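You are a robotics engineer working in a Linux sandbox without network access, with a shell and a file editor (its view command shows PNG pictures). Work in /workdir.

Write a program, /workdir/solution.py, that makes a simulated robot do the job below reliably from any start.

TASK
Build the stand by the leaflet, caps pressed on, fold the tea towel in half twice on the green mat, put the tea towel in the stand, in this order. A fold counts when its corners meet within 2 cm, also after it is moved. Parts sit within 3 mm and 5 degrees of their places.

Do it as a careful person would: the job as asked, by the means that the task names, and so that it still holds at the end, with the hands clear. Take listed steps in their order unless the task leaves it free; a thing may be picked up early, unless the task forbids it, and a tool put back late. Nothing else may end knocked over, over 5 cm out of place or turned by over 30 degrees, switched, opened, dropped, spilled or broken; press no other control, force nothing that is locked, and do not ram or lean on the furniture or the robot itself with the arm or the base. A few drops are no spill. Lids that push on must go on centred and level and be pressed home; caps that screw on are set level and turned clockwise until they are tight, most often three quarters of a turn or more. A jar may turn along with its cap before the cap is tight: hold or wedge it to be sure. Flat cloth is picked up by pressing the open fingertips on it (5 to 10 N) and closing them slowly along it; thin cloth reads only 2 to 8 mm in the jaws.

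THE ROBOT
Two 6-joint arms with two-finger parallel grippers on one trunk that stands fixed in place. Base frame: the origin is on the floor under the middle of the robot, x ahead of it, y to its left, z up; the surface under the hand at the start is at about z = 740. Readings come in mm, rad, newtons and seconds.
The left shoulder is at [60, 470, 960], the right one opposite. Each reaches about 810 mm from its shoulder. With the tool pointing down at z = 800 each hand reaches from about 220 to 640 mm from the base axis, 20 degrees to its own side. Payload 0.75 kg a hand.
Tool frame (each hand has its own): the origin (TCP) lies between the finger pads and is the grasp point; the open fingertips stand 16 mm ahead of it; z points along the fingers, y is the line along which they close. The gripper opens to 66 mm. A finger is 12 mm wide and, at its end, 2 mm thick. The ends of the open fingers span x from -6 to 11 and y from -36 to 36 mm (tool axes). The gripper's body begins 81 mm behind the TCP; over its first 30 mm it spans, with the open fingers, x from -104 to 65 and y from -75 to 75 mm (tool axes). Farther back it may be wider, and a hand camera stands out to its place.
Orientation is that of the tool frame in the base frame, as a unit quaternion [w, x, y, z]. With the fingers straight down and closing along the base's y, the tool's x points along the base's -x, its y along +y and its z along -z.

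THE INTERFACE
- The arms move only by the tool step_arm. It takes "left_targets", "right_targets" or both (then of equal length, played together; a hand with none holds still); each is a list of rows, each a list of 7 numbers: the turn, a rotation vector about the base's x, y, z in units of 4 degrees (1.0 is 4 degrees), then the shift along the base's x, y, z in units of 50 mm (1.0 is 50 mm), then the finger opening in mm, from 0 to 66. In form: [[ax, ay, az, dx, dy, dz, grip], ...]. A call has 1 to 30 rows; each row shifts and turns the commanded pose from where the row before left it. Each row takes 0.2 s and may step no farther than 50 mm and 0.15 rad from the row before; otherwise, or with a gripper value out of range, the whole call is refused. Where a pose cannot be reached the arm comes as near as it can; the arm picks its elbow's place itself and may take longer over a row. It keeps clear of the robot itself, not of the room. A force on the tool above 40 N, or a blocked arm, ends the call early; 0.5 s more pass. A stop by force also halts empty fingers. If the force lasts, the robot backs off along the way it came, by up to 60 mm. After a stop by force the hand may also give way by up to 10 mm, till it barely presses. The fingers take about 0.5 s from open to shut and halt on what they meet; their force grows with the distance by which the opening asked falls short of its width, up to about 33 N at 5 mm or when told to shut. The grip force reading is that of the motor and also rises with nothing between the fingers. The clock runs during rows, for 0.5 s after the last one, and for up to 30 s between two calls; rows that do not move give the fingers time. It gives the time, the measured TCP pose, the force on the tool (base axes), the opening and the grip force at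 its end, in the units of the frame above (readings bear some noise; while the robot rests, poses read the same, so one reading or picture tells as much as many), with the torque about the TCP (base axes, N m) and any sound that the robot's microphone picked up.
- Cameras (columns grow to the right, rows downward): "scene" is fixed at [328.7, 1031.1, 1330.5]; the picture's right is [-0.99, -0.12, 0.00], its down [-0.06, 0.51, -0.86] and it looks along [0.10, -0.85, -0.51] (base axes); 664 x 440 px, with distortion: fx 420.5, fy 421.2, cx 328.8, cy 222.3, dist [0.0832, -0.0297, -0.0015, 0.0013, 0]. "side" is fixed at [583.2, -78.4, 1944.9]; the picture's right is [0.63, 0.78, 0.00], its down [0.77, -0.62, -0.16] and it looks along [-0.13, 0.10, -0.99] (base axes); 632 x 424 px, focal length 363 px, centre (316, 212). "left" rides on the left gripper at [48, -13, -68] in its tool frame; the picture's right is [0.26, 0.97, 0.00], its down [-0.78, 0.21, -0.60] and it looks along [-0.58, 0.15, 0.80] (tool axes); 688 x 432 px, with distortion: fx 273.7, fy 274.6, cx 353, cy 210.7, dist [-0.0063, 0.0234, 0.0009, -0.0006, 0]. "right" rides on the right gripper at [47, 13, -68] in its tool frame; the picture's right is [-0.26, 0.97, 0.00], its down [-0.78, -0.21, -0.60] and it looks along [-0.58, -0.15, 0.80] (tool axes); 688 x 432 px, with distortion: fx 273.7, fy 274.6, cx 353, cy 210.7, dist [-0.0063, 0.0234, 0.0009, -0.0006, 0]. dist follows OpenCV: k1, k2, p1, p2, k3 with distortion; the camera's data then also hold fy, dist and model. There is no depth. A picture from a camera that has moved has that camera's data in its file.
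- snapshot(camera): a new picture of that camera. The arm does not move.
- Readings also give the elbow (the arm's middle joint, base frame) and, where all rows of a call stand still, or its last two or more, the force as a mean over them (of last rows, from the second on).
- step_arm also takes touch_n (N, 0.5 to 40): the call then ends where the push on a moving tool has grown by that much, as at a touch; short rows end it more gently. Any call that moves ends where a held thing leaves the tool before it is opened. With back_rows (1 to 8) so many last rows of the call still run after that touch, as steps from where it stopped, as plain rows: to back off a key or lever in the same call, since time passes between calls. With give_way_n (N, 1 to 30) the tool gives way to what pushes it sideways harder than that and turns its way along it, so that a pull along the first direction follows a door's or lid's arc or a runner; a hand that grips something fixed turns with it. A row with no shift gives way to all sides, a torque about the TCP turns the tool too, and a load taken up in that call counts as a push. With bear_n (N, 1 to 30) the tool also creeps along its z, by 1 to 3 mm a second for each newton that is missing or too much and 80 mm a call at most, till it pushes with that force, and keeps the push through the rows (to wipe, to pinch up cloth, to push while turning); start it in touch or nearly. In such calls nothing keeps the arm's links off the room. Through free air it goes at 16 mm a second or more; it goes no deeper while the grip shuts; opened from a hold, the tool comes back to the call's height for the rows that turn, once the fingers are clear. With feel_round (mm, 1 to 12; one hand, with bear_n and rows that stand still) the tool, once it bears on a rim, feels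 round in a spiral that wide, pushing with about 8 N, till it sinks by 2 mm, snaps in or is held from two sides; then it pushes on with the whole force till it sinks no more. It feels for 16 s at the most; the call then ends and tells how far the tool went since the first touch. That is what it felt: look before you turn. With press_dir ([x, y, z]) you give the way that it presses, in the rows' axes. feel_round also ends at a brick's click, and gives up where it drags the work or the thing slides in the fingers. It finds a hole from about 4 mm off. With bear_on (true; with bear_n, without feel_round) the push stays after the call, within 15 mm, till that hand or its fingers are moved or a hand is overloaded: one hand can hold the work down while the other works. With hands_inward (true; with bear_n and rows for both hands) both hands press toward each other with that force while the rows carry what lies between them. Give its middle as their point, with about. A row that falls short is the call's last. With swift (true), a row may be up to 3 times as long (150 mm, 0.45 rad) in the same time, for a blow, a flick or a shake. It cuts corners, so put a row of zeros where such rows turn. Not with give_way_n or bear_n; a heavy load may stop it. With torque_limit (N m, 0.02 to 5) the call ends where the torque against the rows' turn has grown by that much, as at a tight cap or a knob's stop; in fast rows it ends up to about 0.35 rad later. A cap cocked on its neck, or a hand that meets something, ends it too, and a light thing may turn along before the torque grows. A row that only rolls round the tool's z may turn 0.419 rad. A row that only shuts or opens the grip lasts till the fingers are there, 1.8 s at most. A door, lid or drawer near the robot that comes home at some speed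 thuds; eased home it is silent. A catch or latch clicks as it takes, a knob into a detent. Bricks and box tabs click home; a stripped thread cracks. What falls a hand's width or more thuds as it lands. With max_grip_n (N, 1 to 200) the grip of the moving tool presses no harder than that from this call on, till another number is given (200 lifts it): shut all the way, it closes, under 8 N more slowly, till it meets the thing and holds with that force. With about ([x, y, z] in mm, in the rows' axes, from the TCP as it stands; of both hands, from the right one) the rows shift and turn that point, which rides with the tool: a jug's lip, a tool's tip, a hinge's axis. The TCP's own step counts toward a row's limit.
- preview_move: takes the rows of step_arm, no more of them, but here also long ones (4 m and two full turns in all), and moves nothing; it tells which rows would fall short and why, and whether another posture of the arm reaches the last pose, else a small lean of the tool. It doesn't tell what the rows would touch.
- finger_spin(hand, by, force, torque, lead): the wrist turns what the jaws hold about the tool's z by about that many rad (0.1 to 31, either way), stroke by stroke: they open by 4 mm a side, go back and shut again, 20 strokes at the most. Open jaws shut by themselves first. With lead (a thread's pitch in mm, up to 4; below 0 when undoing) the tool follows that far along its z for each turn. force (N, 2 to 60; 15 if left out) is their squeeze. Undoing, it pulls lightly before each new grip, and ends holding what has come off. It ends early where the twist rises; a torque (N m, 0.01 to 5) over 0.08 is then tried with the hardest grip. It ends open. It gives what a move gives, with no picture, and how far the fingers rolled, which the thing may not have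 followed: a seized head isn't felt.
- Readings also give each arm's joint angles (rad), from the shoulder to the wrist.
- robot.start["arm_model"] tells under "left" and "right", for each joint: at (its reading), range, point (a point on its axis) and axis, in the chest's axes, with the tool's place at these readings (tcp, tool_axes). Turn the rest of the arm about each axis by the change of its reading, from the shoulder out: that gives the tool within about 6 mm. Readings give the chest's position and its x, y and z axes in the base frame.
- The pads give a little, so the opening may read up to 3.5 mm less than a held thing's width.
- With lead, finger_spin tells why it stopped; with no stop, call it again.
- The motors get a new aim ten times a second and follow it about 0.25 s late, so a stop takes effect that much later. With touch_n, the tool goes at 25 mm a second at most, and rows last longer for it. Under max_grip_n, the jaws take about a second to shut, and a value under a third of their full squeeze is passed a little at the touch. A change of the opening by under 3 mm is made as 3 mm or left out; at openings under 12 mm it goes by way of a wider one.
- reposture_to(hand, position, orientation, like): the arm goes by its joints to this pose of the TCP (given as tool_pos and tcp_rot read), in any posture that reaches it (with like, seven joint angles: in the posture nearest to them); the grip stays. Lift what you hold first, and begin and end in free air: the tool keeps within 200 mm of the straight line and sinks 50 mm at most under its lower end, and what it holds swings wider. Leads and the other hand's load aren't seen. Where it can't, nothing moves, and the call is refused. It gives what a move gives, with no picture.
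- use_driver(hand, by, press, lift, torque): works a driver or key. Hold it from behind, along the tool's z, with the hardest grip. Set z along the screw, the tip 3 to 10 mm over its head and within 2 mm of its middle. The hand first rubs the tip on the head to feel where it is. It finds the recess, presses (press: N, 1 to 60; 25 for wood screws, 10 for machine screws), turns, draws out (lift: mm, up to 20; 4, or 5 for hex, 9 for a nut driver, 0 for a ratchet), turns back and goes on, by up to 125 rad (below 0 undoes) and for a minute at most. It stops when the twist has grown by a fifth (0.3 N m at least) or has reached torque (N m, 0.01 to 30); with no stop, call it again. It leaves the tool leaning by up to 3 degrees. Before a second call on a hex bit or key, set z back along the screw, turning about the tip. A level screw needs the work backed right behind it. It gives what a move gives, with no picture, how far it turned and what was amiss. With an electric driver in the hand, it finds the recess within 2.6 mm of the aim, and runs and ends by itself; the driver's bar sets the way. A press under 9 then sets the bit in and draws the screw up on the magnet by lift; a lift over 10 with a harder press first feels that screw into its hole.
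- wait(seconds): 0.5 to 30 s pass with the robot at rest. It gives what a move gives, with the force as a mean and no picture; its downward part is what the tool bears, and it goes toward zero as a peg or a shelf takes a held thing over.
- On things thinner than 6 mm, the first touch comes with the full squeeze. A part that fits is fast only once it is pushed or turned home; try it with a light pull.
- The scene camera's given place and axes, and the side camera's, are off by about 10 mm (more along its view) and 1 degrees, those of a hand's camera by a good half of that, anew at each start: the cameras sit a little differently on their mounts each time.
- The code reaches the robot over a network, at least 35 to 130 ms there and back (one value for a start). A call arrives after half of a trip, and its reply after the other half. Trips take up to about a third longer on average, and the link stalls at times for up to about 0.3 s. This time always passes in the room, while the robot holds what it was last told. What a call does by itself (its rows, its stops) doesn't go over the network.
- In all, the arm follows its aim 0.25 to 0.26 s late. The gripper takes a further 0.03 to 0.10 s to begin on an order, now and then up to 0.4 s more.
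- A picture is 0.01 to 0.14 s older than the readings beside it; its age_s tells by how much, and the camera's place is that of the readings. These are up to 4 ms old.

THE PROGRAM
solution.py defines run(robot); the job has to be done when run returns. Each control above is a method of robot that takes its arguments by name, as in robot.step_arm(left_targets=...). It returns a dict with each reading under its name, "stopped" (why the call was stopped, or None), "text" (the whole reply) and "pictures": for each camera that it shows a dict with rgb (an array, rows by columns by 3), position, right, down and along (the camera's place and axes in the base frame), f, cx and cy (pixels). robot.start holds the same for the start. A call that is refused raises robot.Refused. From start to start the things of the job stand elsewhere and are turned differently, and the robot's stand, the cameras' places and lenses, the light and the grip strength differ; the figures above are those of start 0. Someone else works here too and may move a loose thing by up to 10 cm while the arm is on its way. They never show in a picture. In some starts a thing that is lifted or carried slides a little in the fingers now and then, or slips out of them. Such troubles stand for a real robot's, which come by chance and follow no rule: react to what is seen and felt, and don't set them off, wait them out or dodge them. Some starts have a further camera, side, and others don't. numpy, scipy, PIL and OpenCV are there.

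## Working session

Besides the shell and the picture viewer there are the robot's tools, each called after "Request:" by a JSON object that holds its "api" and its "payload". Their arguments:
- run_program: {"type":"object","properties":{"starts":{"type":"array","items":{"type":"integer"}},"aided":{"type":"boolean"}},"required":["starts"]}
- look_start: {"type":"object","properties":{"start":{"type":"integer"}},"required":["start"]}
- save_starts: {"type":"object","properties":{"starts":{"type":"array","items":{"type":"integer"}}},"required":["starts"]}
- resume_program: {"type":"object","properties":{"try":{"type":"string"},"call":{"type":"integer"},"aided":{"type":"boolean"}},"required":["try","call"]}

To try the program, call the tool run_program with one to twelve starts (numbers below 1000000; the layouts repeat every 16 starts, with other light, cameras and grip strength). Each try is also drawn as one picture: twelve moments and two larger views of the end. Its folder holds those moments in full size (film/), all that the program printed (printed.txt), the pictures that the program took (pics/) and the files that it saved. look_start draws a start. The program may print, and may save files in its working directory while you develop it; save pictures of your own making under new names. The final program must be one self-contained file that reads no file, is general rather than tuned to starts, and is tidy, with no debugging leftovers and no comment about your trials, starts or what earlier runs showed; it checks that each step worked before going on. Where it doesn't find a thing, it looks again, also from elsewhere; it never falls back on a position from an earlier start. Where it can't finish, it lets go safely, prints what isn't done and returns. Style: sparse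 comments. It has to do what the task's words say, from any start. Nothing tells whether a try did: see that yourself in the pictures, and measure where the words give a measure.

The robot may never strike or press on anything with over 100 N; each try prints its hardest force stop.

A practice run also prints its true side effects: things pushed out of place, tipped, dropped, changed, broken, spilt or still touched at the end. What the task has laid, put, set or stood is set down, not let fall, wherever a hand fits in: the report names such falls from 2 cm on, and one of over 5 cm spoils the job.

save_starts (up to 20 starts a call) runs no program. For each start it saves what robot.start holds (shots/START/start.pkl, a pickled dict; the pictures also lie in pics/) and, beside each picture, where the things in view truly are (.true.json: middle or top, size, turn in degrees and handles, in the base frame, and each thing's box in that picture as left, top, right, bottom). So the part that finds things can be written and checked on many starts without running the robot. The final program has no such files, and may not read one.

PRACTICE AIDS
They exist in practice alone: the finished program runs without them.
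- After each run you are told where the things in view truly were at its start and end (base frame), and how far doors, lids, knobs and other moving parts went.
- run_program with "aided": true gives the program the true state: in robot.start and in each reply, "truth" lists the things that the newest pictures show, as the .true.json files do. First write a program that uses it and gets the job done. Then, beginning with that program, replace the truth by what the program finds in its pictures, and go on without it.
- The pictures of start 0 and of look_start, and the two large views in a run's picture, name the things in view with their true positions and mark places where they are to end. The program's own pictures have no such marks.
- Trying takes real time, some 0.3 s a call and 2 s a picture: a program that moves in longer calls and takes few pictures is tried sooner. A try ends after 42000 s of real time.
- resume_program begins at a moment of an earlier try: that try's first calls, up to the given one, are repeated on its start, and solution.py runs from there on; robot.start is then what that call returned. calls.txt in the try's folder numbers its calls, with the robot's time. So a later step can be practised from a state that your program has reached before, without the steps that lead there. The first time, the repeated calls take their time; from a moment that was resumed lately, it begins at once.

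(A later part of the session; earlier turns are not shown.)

View /workdir/view/a.png

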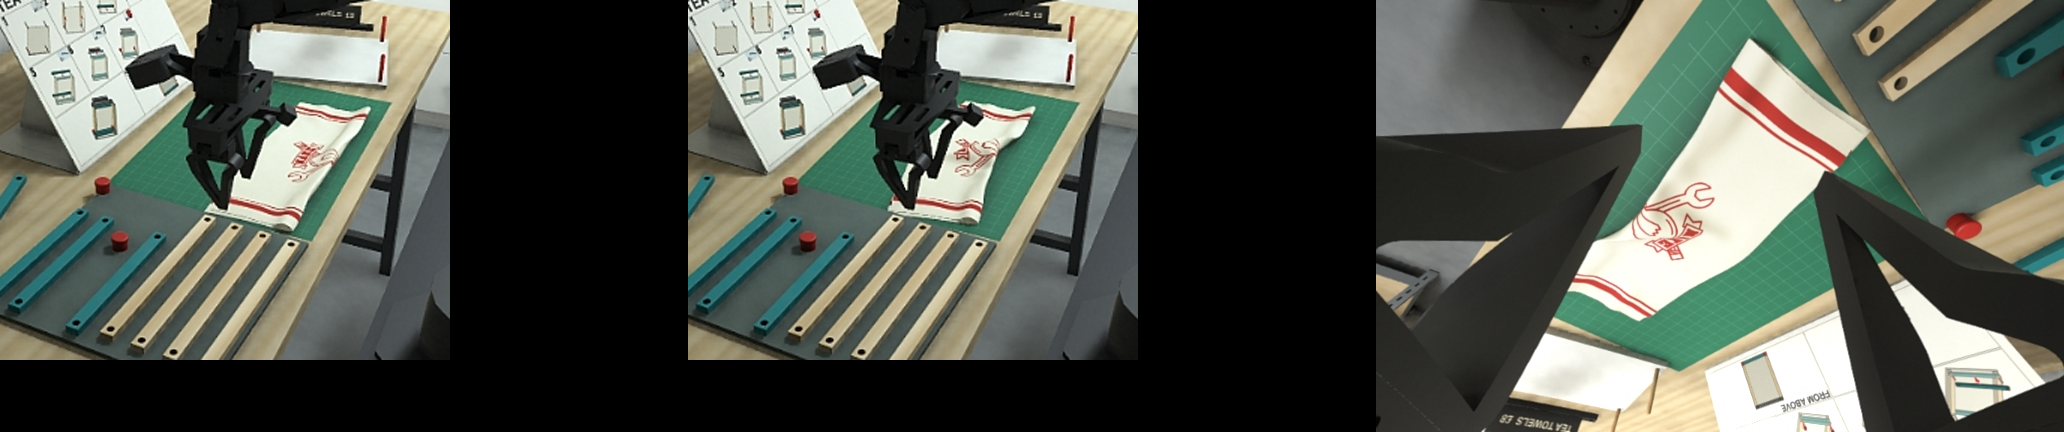

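```bash
cd /workdir; python3 - <<'EOF'
s=open('src/h_towel.py').read()
i,j=s.index("    def slide(self"),s.index("    def measure_end(self")
s=s[:i]+'''    def slide(self, start, end, spots):
        """Presses the fingertips on spots of the towel, {arm: spot}, and takes it from one level pose to another."""
        def poses(height, *shares):
            return {arm: [over(arm, apply(blend(start, end, share), spot) + height * UP, 0) for share in shares]
                    for arm, spot in spots.items()}

        for arm in spots:
            self.travel(arm, *poses(45, 0)[arm], *poses(14, 0)[arm], opening=0)
        self.move_together(poses(-3, 0), speed=30)
        self.move_together(poses(-3, 0.25, 0.5, 0.75, 1), speed=50, pressing=True)
        self.move_together({arm: [raised(arm.pose, 15)] + poses(70, 1)[arm] for arm in spots}, speed=80)
        for arm in spots:
            self.rest(arm)

'''+s[j:]
s=s.replace("        self.rest(self.slide(strip @ frame([20, 0, 0]), turned @ frame([20, 0, 0])))\n","        self.slide(strip, turned, {arm: [20, arm.side * 130, 0] for arm in self.arms})\n")
open('src/h_towel.py','w').write(s)
EOF
python3 dev/build.py dev/devtools.py dev/e29.py
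cat > dev/t30.py <<'EOF'
from lib import *
# scene peeks cropped round the mat, plus hand shots with given tags
r=sys.argv[1]; skip=sys.argv[2].split(',') if len(sys.argv)>2 else []
P,L=peeks(r); g=P[0].astype(int); m=(g[...,1]>1.3*g[...,0])&(g[...,1]>1.15*g[...,2])&(g[...,1]>40); y,x=np.median(np.argwhere(m),0).astype(int)
x=int(np.clip(x,150,P[0].shape[1]-150)); y=int(np.clip(y,150,P[0].shape[0]-80))
ims=[cv2.resize(p[y-150:y+80,x-150:x+150],None,fx=1.25,fy=1.25,interpolation=cv2.INTER_CUBIC) for p,l in zip(P,L) if l not in skip]; lab=[l for l in L if l not in skip]
for s in shots(r,tint=False):
    if len(sys.argv)>3 and s.tag in sys.argv[3].split(','): ims.append(s.rgb[:287,165:540]); lab.append(s.tag+' '+s.arm.name)
grid(ims,cols=4,labels=lab)
EOF
```

```text
(no output)
```

Request:
{"api": "resume_program", "payload": {"try": "045_start9", "call": 150, "aided": true}}

```text
start 9: the program ran to its end; ended at 318 s after 54 calls; force stops 0; side effects: none; picture: runs/055_start9/film.png
truly, at the start (base frame, mm): stand middle [501.0, -383.0, 779.0], turned -77.0 degrees; long slat middle [338.0, 394.0, 754.0], turned -93.0 degrees; long slat middle [381.0, 392.0, 754.0], turned -93.0 degrees; long slat middle [423.0, 390.0, 754.0], turned -93.0 degrees; long slat middle [466.0, 388.0, 754.0], turned -93.0 degrees; short slat middle [511.0, 426.0, 754.0], turned -93.0 degrees; short slat middle [754.0, 363.0, 745.0], turned 103.0 degrees; short slat middle [596.0, 421.0, 754.0], turned -93.0 degrees; short slat middle [639.0, 419.0, 754.0], turned -93.0 degrees; price board middle [501.0, -383.0, 778.0], turned -77.0 degrees; dowel cap middle [548.0, 357.0, 758.0], turned 177.0 degrees; dowel cap middle [642.0, 241.0, 758.0], turned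 -170.0 degrees; tea towel middle [525.0, -4.0, 741.0], its own corners [[364.0, 190.0, 741.0], [401.0, -208.0, 741.0], [677.0, -194.0, 741.0], [640.0, 206.0, 741.0]], 100% lying open; green mat top [485.0, -20.0, 740.0], turned -90.0 degrees; stand top [501.0, -383.0, 752.0], turned -77.0 degrees; slat board middle [488.0, 387.0, 744.0], turned -93.0 degrees
truly, at the end (base frame, mm): stand middle [501.0, -383.0, 779.0], turned -77.0 degrees; long slat middle [338.0, 394.0, 754.0], turned -93.0 degrees; long slat middle [381.0, 392.0, 754.0], turned -93.0 degrees; long slat middle [423.0, 390.0, 754.0], turned -93.0 degrees; long slat middle [466.0, 388.0, 754.0], turned -93.0 degrees; short slat middle [511.0, 426.0, 754.0], turned -93.0 degrees; short slat middle [754.0, 363.0, 745.0], turned 103.0 degrees; short slat middle [596.0, 421.0, 754.0], turned -93.0 degrees; short slat middle [639.0, 419.0, 754.0], turned -93.0 degrees; price board middle [543.0, -570.0, 766.0], turned -168.0 degrees; dowel cap middle [548.0, 357.0, 758.0], turned 177.0 degrees; dowel cap middle [642.0, 241.0, 758.0], turned -170.0 degrees; tea towel middle [505.0, -43.0, 750.0], its own corners [[557.0, 23.0, 744.0], [623.0, -28.0, 741.0], [632.0, -25.0, 743.0], [562.0, 18.0, 742.0]], 26% lying open; green mat top [485.0, -20.0, 740.0], turned -90.0 degrees; stand top [501.0, -383.0, 752.0], turned -77.0 degrees; slat board middle [488.0, 387.0, 744.0], turned -93.0 degrees
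```

```bash
cd /workdir/dev && ./lg.sh "PEEK|END|SCOOP|pinned|FAR|on end" 055 && python3 t30.py 055_start9 start,end far,folded
```

```text
== 055_start9
PEEK 4 start [[483,217,741],[465,-183,741],[467,-184,743],[479,209,743]] gaps [-4,-8,2] [2,-1,2]
PEEK 12 turned [[435,209,741],[639,-102,741],[644,-99,742],[432,200,743]] gaps [-3,-9,2] [5,3,1]
END left [429.75 206.15 741.  ] 118.0 0.71
PEEK 15 end [[435,209,741],[639,-102,741],[644,-99,742],[432,200,743]] gaps [-3,-9,2] [5,3,1]
   on end [ 0.56 -0.83  1.82] [0.96 1.7  2.78]
PEEK 22 onend [[435,208,741],[638,-101,741],[644,-99,742],[433,200,744]] gaps [-2,-8,3] [6,2,1]
SCOOP [ 2.4  -7.    7.1  14.8   0.73  0.01  1.39] [ 3.6   2.1   8.5   6.   -2.12  8.27  2.85]
PEEK 25 scooped [[448,185,757],[633,-101,741],[638,-98,742],[441,180,757]] gaps [-7,-5,0] [5,3,1]
PEEK 28 lifted [[475,130,951],[612,-63,741],[617,-59,742],[468,125,951]] gaps [-7,-5,0] [5,4,1]
PEEK 30 swung [[503,40,1044],[611,-61,741],[616,-57,742],[504,33,1044]] gaps [1,-7,0] [5,4,1]
PEEK 35 far [[402,40,897],[604,-47,741],[608,-43,742],[404,33,897]] gaps [2,-7,0] [4,4,1]
FAR [511.35  88.1  741.  ] -15.0 0.18
PEEK 39 far [[467,40,798],[604,-47,741],[608,-43,742],[468,34,797]] gaps [1,-6,-1] [4,4,1]
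FAR [567.5  -8.5 741. ] 0.0 0.19
   pinned [-29.63  45.18   8.86] [-26.2  -45.59  10.79]
PEEK 44 laid [[505,39,758],[605,-49,741],[609,-45,742],[506,32,758]] gaps [1,-7,0] [4,4,1]
PEEK 47 opened [[529,28,754],[624,-26,741],[634,-22,743],[531,27,754]] gaps [2,-1,0] [10,4,2]
PEEK 51 fold2 [[557,23,744],[623,-28,741],[632,-25,743],[562,18,742]] gaps [5,-5,-2] [9,3,2] second [-66,51,3] [-70,43,-1] worst 89
```

View /workdir/view/a.png

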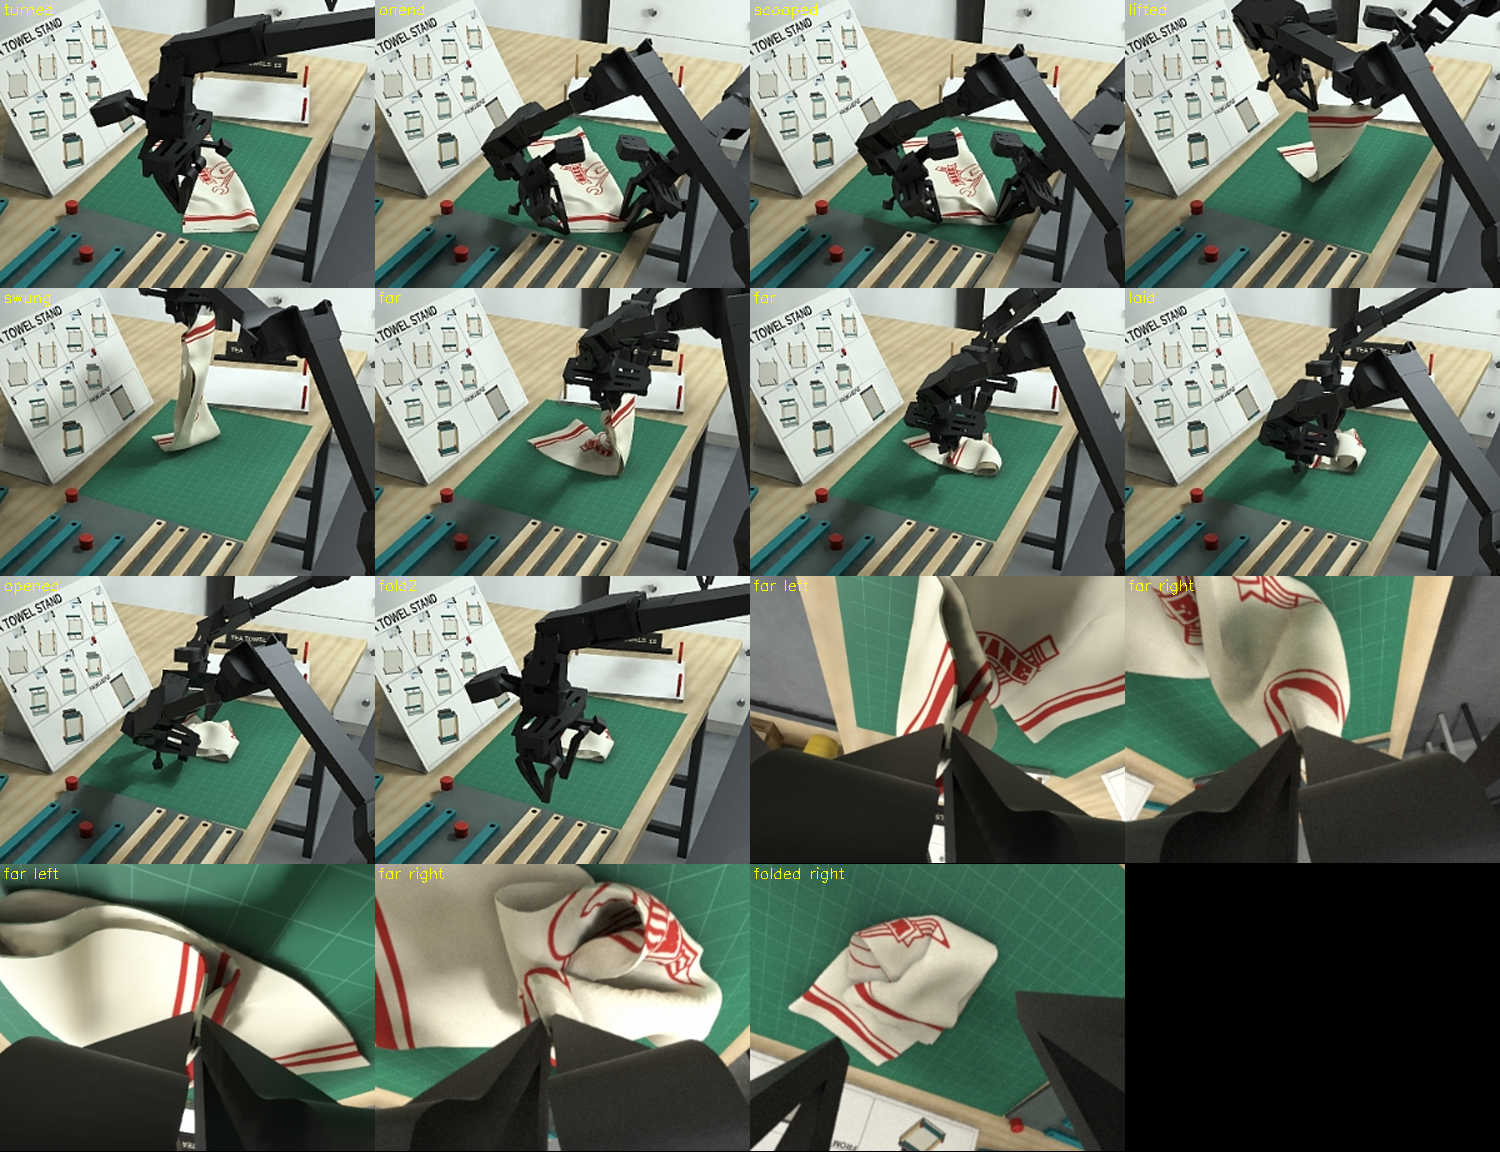

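```bash
cd /workdir; python3 - <<'EOF'
s=open('src/h_towel.py').read()
s=s.replace("""        self.move_together(poses(-3, 0), speed=30)
        self.move_together(poses(-3, 0.25, 0.5, 0.75, 1), speed=50, pressing=True)
        self.move_together({arm: [raised(arm.pose, 15)] + poses(70, 1)[arm] for arm in spots}, speed=80)
""","""        self.move_together(poses(-2, 0), speed=30)
        self.move_together(poses(-2, 0.25, 0.5, 0.75, 1), speed=50, pressing=True)
        lags = {arm: at_height(apply(arm.goal, TIP * UP) - tips(arm), 0) for arm in spots}
        self.move_together({arm: [shifted(arm.goal, lag)] for arm, lag in lags.items()}, speed=50, pressing=True)
        say('   slide', *lags.values(), *[tips(arm) - apply(end, spot) for arm, spot in spots.items()])  #dev
        self.move_together({arm: [raised(arm.pose, 15)] + poses(70, 1)[arm] for arm in spots}, speed=80)
""")
i=s.index("    def fold_across(self")
s=s[:i]+'''    def fold_across(self, edge):
        """Turns the strip until both hands can take one end, and lays that end on the other.

        Returns the open end, with x pointing out of it, and the side on which the corners lie.
        """
        side = 1 if self.mat[1, 3] > -45 else -1
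        lead = self.left if side > 0 else self.right
        turned = frame([self.mat[0, 3] - 8, max(self.lane() + 10, self.mat[1, 3] + 30), CLOTH], rz(side * rad(45)))
        self.slide(edge @ frame([-HALF_WIDTH, 0, 0]), turned, {arm: [20, arm.side * 130, 0] for arm in self.arms})
        peek(self, 'turned')  #dev
        near = self.measure_end(lead, turned @ frame([0, side * TOWEL[1], 0], rz(side * np.pi / 2)), -side) @ HALF_TURN
        pitch, hem, aside = rad(P['pitch2']), P['hem2'], HALF_WIDTH - P['aside2']

        def heading(arm, at):
            return bearing(at[:, 0]) - arm.side * np.pi / 2

        def both(at, *stops):
            """Each stop: where the held end is from at, and its height."""
            return {arm: [over(arm, apply(at, [x - hem, arm.side * (aside + (P['lead2'] if arm is lead else P['taut2'])), height]),
                               heading(arm, at), pitch) for x, height in stops] for arm in self.arms}

        self.scoop({arm: (apply(near, [0, arm.side * aside, 0]), heading(arm, near), pitch) for arm in self.arms},
                   near[:3, 0], P['scoop2'], 2)
        self.move_together(both(near, (2 * hem, 120), (2 * hem, P['lift2'])), speed=100)
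        peek(self, 'lifted')  #dev
        far = near @ frame([245, 0, 0])
        self.move_together(both(far, (-180, 175)), speed=80)
        for stops in ((-120, 150),), ((-60, 90), (-35, 48)):
            self.move_together(both(far, *stops), speed=80)
            view = self.cloth([self.shoot(arm, 'far') for arm in self.arms])
            corner, share = view.corner(far @ frame([0, side * HALF_WIDTH, 0]), side, (100, 25), 45)
            c = peek(self, 'far'); say('FAR', corner[:3, 3], float(deg(bearing(corner[:, 0]) - bearing(near[:, 0]))), float(share), apply(inverse(near), corner[:3, 3]))  #dev
            if share > 0.45:
                far = corner @ frame([0, -side * HALF_WIDTH, 0])
        self.move_together(both(far, (-4, 20), (0, 10)), speed=60)
        self.move_together(both(far, (0, -1)), speed=30)
        say('   pinned', *[np.r_[apply(inverse(far), tips(arm)), deg(np.arcsin(arm.pose[2, 1]))] for arm in self.arms]); peek(self, 'laid')  #dev
        self.move_together(both(far, (P['open2'] / 2, -1)), speed=20, pressing=True, grips=dict.fromkeys(self.arms, P['open2']))
        self.send({arm: [arm.aim] * 3 for arm in self.arms})
        peek(self, 'opened')  #dev
        self.move_together({arm: [raised(arm.pose, 15), leaned(arm, shifted(arm.goal, -110 * arm.goal[:3, 2]))] for arm in self.arms}, speed=80)
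        for arm in self.arms:
            self.rest(arm)
        c = peek(self, 'fold2'); say('FOLD2', *([] if c is None else [apply(inverse(corner), c).round().tolist()]))  #dev
        return far, side
'''
s=s.replace("roll2=8, aside2=12, pitch2=35, open2=60)","aside2=12, pitch2=32, open2=50, lift2=245, lead2=2, taut2=8)")
open('src/h_towel.py','w').write(s)
s=open('dev/e29.py').read()
s=s.replace("end = job.fold_across(edge)","end, side = job.fold_across(edge)").replace("keep('end', end)","keep('end', end, side)")
open('dev/e29.py','w').write(s)
EOF
python3 dev/build.py dev/devtools.py dev/e29.py
```

```text
(no output)
```

Request:
{"api": "resume_program", "payload": {"try": "045_start9", "call": 150, "aided": true}}

```text
start 9: the program ran to its end; ended at 285 s after 37 calls; force stops 0; side effects: tea towel is still touched; picture: runs/056_start9/film.png
truly, at the start (base frame, mm): stand middle [501.0, -383.0, 779.0], turned -77.0 degrees; long slat middle [338.0, 394.0, 754.0], turned -93.0 degrees; long slat middle [381.0, 392.0, 754.0], turned -93.0 degrees; long slat middle [423.0, 390.0, 754.0], turned -93.0 degrees; long slat middle [466.0, 388.0, 754.0], turned -93.0 degrees; short slat middle [511.0, 426.0, 754.0], turned -93.0 degrees; short slat middle [754.0, 363.0, 745.0], turned 103.0 degrees; short slat middle [596.0, 421.0, 754.0], turned -93.0 degrees; short slat middle [639.0, 419.0, 754.0], turned -93.0 degrees; price board middle [501.0, -383.0, 778.0], turned -77.0 degrees; dowel cap middle [548.0, 357.0, 758.0], turned 177.0 degrees; dowel cap middle [642.0, 241.0, 758.0], turned -170.0 degrees; tea towel middle [525.0, -4.0, 741.0], its own corners [[364.0, 190.0, 741.0], [401.0, -208.0, 741.0], [677.0, -194.0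, 741.0], [640.0, 206.0, 741.0]], 100% lying open; green mat top [485.0, -20.0, 740.0], turned -90.0 degrees; stand top [501.0, -383.0, 752.0], turned -77.0 degrees; slat board middle [488.0, 387.0, 744.0], turned -93.0 degrees
truly, at the end (base frame, mm): stand middle [501.0, -383.0, 779.0], turned -77.0 degrees; long slat middle [338.0, 394.0, 754.0], turned -93.0 degrees; long slat middle [381.0, 392.0, 754.0], turned -93.0 degrees; long slat middle [423.0, 390.0, 754.0], turned -93.0 degrees; long slat middle [466.0, 388.0, 754.0], turned -93.0 degrees; short slat middle [511.0, 426.0, 754.0], turned -93.0 degrees; short slat middle [754.0, 363.0, 745.0], turned 103.0 degrees; short slat middle [596.0, 421.0, 754.0], turned -93.0 degrees; short slat middle [639.0, 419.0, 754.0], turned -93.0 degrees; price board middle [543.0, -570.0, 766.0], turned -168.0 degrees; dowel cap middle [548.0, 357.0, 758.0], turned 177.0 degrees; dowel cap middle [642.0, 241.0, 758.0], turned -170.0 degrees; tea towel middle [452.0, 53.0, 752.0], its own corners [[526.0, 70.0, 798.0], [564.0, 18.0, 741.0], [568.0, 22.0, 742.0], [520.0, 64.0, 800.0]], 27% lying open; green mat top [485.0, -20.0, 740.0], turned -90.0 degrees; stand top [501.0, -383.0, 752.0], turned -77.0 degrees; stand leaflet middle [788.0, -10.0, 873.0], turned -93.0 degrees
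```

```bash
cd /workdir/dev && ./lg.sh "PEEK|END|SCOOP|pinned|FAR|on end|slide|FOLD2" 056 && python3 t30.py 056_start9 start,end,turned,onend,opened,fold2 far,folded
```

```text
== 056_start9
PEEK 4 start [[483,217,741],[465,-183,741],[467,-184,743],[479,209,743]] gaps [-4,-8,2] [2,-1,2]
   slide [-4.57 -4.09  0.  ] [ 2.29 -3.63  0.  ] [1.6  0.41 1.26] [-0.68  3.95  5.07]
PEEK 13 turned [[411,211,741],[650,-75,741],[656,-72,742],[408,201,743]] gaps [-3,-10,2] [6,3,1]
END left [407.46 207.57 741.  ] 123.0 0.77
PEEK 16 end [[411,211,741],[650,-75,741],[656,-72,742],[408,201,743]] gaps [-3,-10,2] [6,3,1]
   on end [-0.21 -0.56  1.5 ] [1.57 2.01 3.05]
PEEK 22 onend [[415,208,741],[650,-75,741],[655,-71,742],[412,200,744]] gaps [-3,-8,3] [5,4,1]
SCOOP [ 2.4  -7.4   4.9  15.1   0.15 -0.73  1.33] [ 2.4   1.6   8.6   5.5  -2.28  8.42  2.78]
PEEK 25 scooped [[429,187,756],[645,-75,741],[649,-70,742],[423,182,757]] gaps [-6,-5,1] [4,5,1]
PEEK 28 lifted [[424,184,997],[564,18,741],[569,22,742],[419,179,998]] gaps [-5,-5,1] [5,4,1]
PEEK 33 far [[461,127,902],[564,18,741],[568,22,742],[455,122,903]] gaps [-6,-5,1] [4,4,1]
FAR [571.13  16.74 741.  ] 7.5 0.74 [249.19  99.33   0.  ]
PEEK 37 far [[526,70,798],[564,18,741],[568,22,742],[520,64,800]] gaps [-6,-6,2] [4,4,1] second [-38,52,57] [-48,42,58] worst 87
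FAR [565.37  14.92 741.  ] 9.0 0.88 [247.58  93.51   0.  ]
    raise Trouble(f'the {arm.name} arm cannot reach {pose[:3, 3].round()}')
<run_path>.Trouble: the left arm cannot reach [535.  36. 772.]
```

```bash
cd /workdir && wc -l src/*.py dev/*.py
```

```text
   112 src/a_geom.py
   289 src/b_arm.py
   215 src/c_shot.py
   129 src/d_fit.py
   297 src/e_find.py
   121 src/f_hand.py
   358 src/g_build.py
   228 src/h_towel.py
  1749 dev/_all.py
    37 dev/an1.py
    15 dev/an2.py
    58 dev/an3.py
    13 dev/an4.py
    25 dev/an5.py
    66 dev/ba.py
    35 dev/base0.py
    10 dev/build.py
    88 dev/cloth0.py
    85 dev/devtools.py
    56 dev/e10.py
    45 dev/e11.py
    79 dev/e12.py
    52 dev/e13.py
    43 dev/e14.py
    39 dev/e15.py
    26 dev/e16.py
    85 dev/e17.py
   118 dev/e18.py
    21 dev/e19.py
    14 dev/e2.py
    30 dev/e20.py
    29 dev/e21.py
    24 dev/e22.py
    93 dev/e23.py
    16 dev/e24.py
    14 dev/e25.py
    13 dev/e26.py
    99 dev/e27.py
    21 dev/e28.py
    16 dev/e29.py
    25 dev/e3.py
    16 dev/e4.py
    25 dev/e5.py
    54 dev/e6.py
    57 dev/e7.py
    41 dev/e8.py
    19 dev/e9.py
   181 dev/h_towel_036.py
   233 dev/h_towel_053.py
    33 dev/kin.py
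    78 dev/lib.py
    11 dev/mont.py
    16 dev/summ.py
     9 dev/t1.py
     9 dev/t10.py
    20 dev/t11.py
    13 dev/t12.py
    12 dev/t13.py
    10 dev/t14.py
    11 dev/t15.py
    12 dev/t16.py
    17 dev/t2.py
    12 dev/t20.py
     4 dev/t21.py
    15 dev/t22.py
     5 dev/t23.py
     5 dev/t24.py
    15 dev/t25.py
     9 dev/t26.py
    13 dev/t27.py
    10 dev/t28.py
    16 dev/t29.py
    45 dev/t3.py
     9 dev/t30.py
    10 dev/t4.py
    26 dev/t5.py
    19 dev/t6.py
    13 dev/t7.py
     7 dev/t8.py
     9 dev/t9.py
    13 dev/tri.py
  6020 total
```

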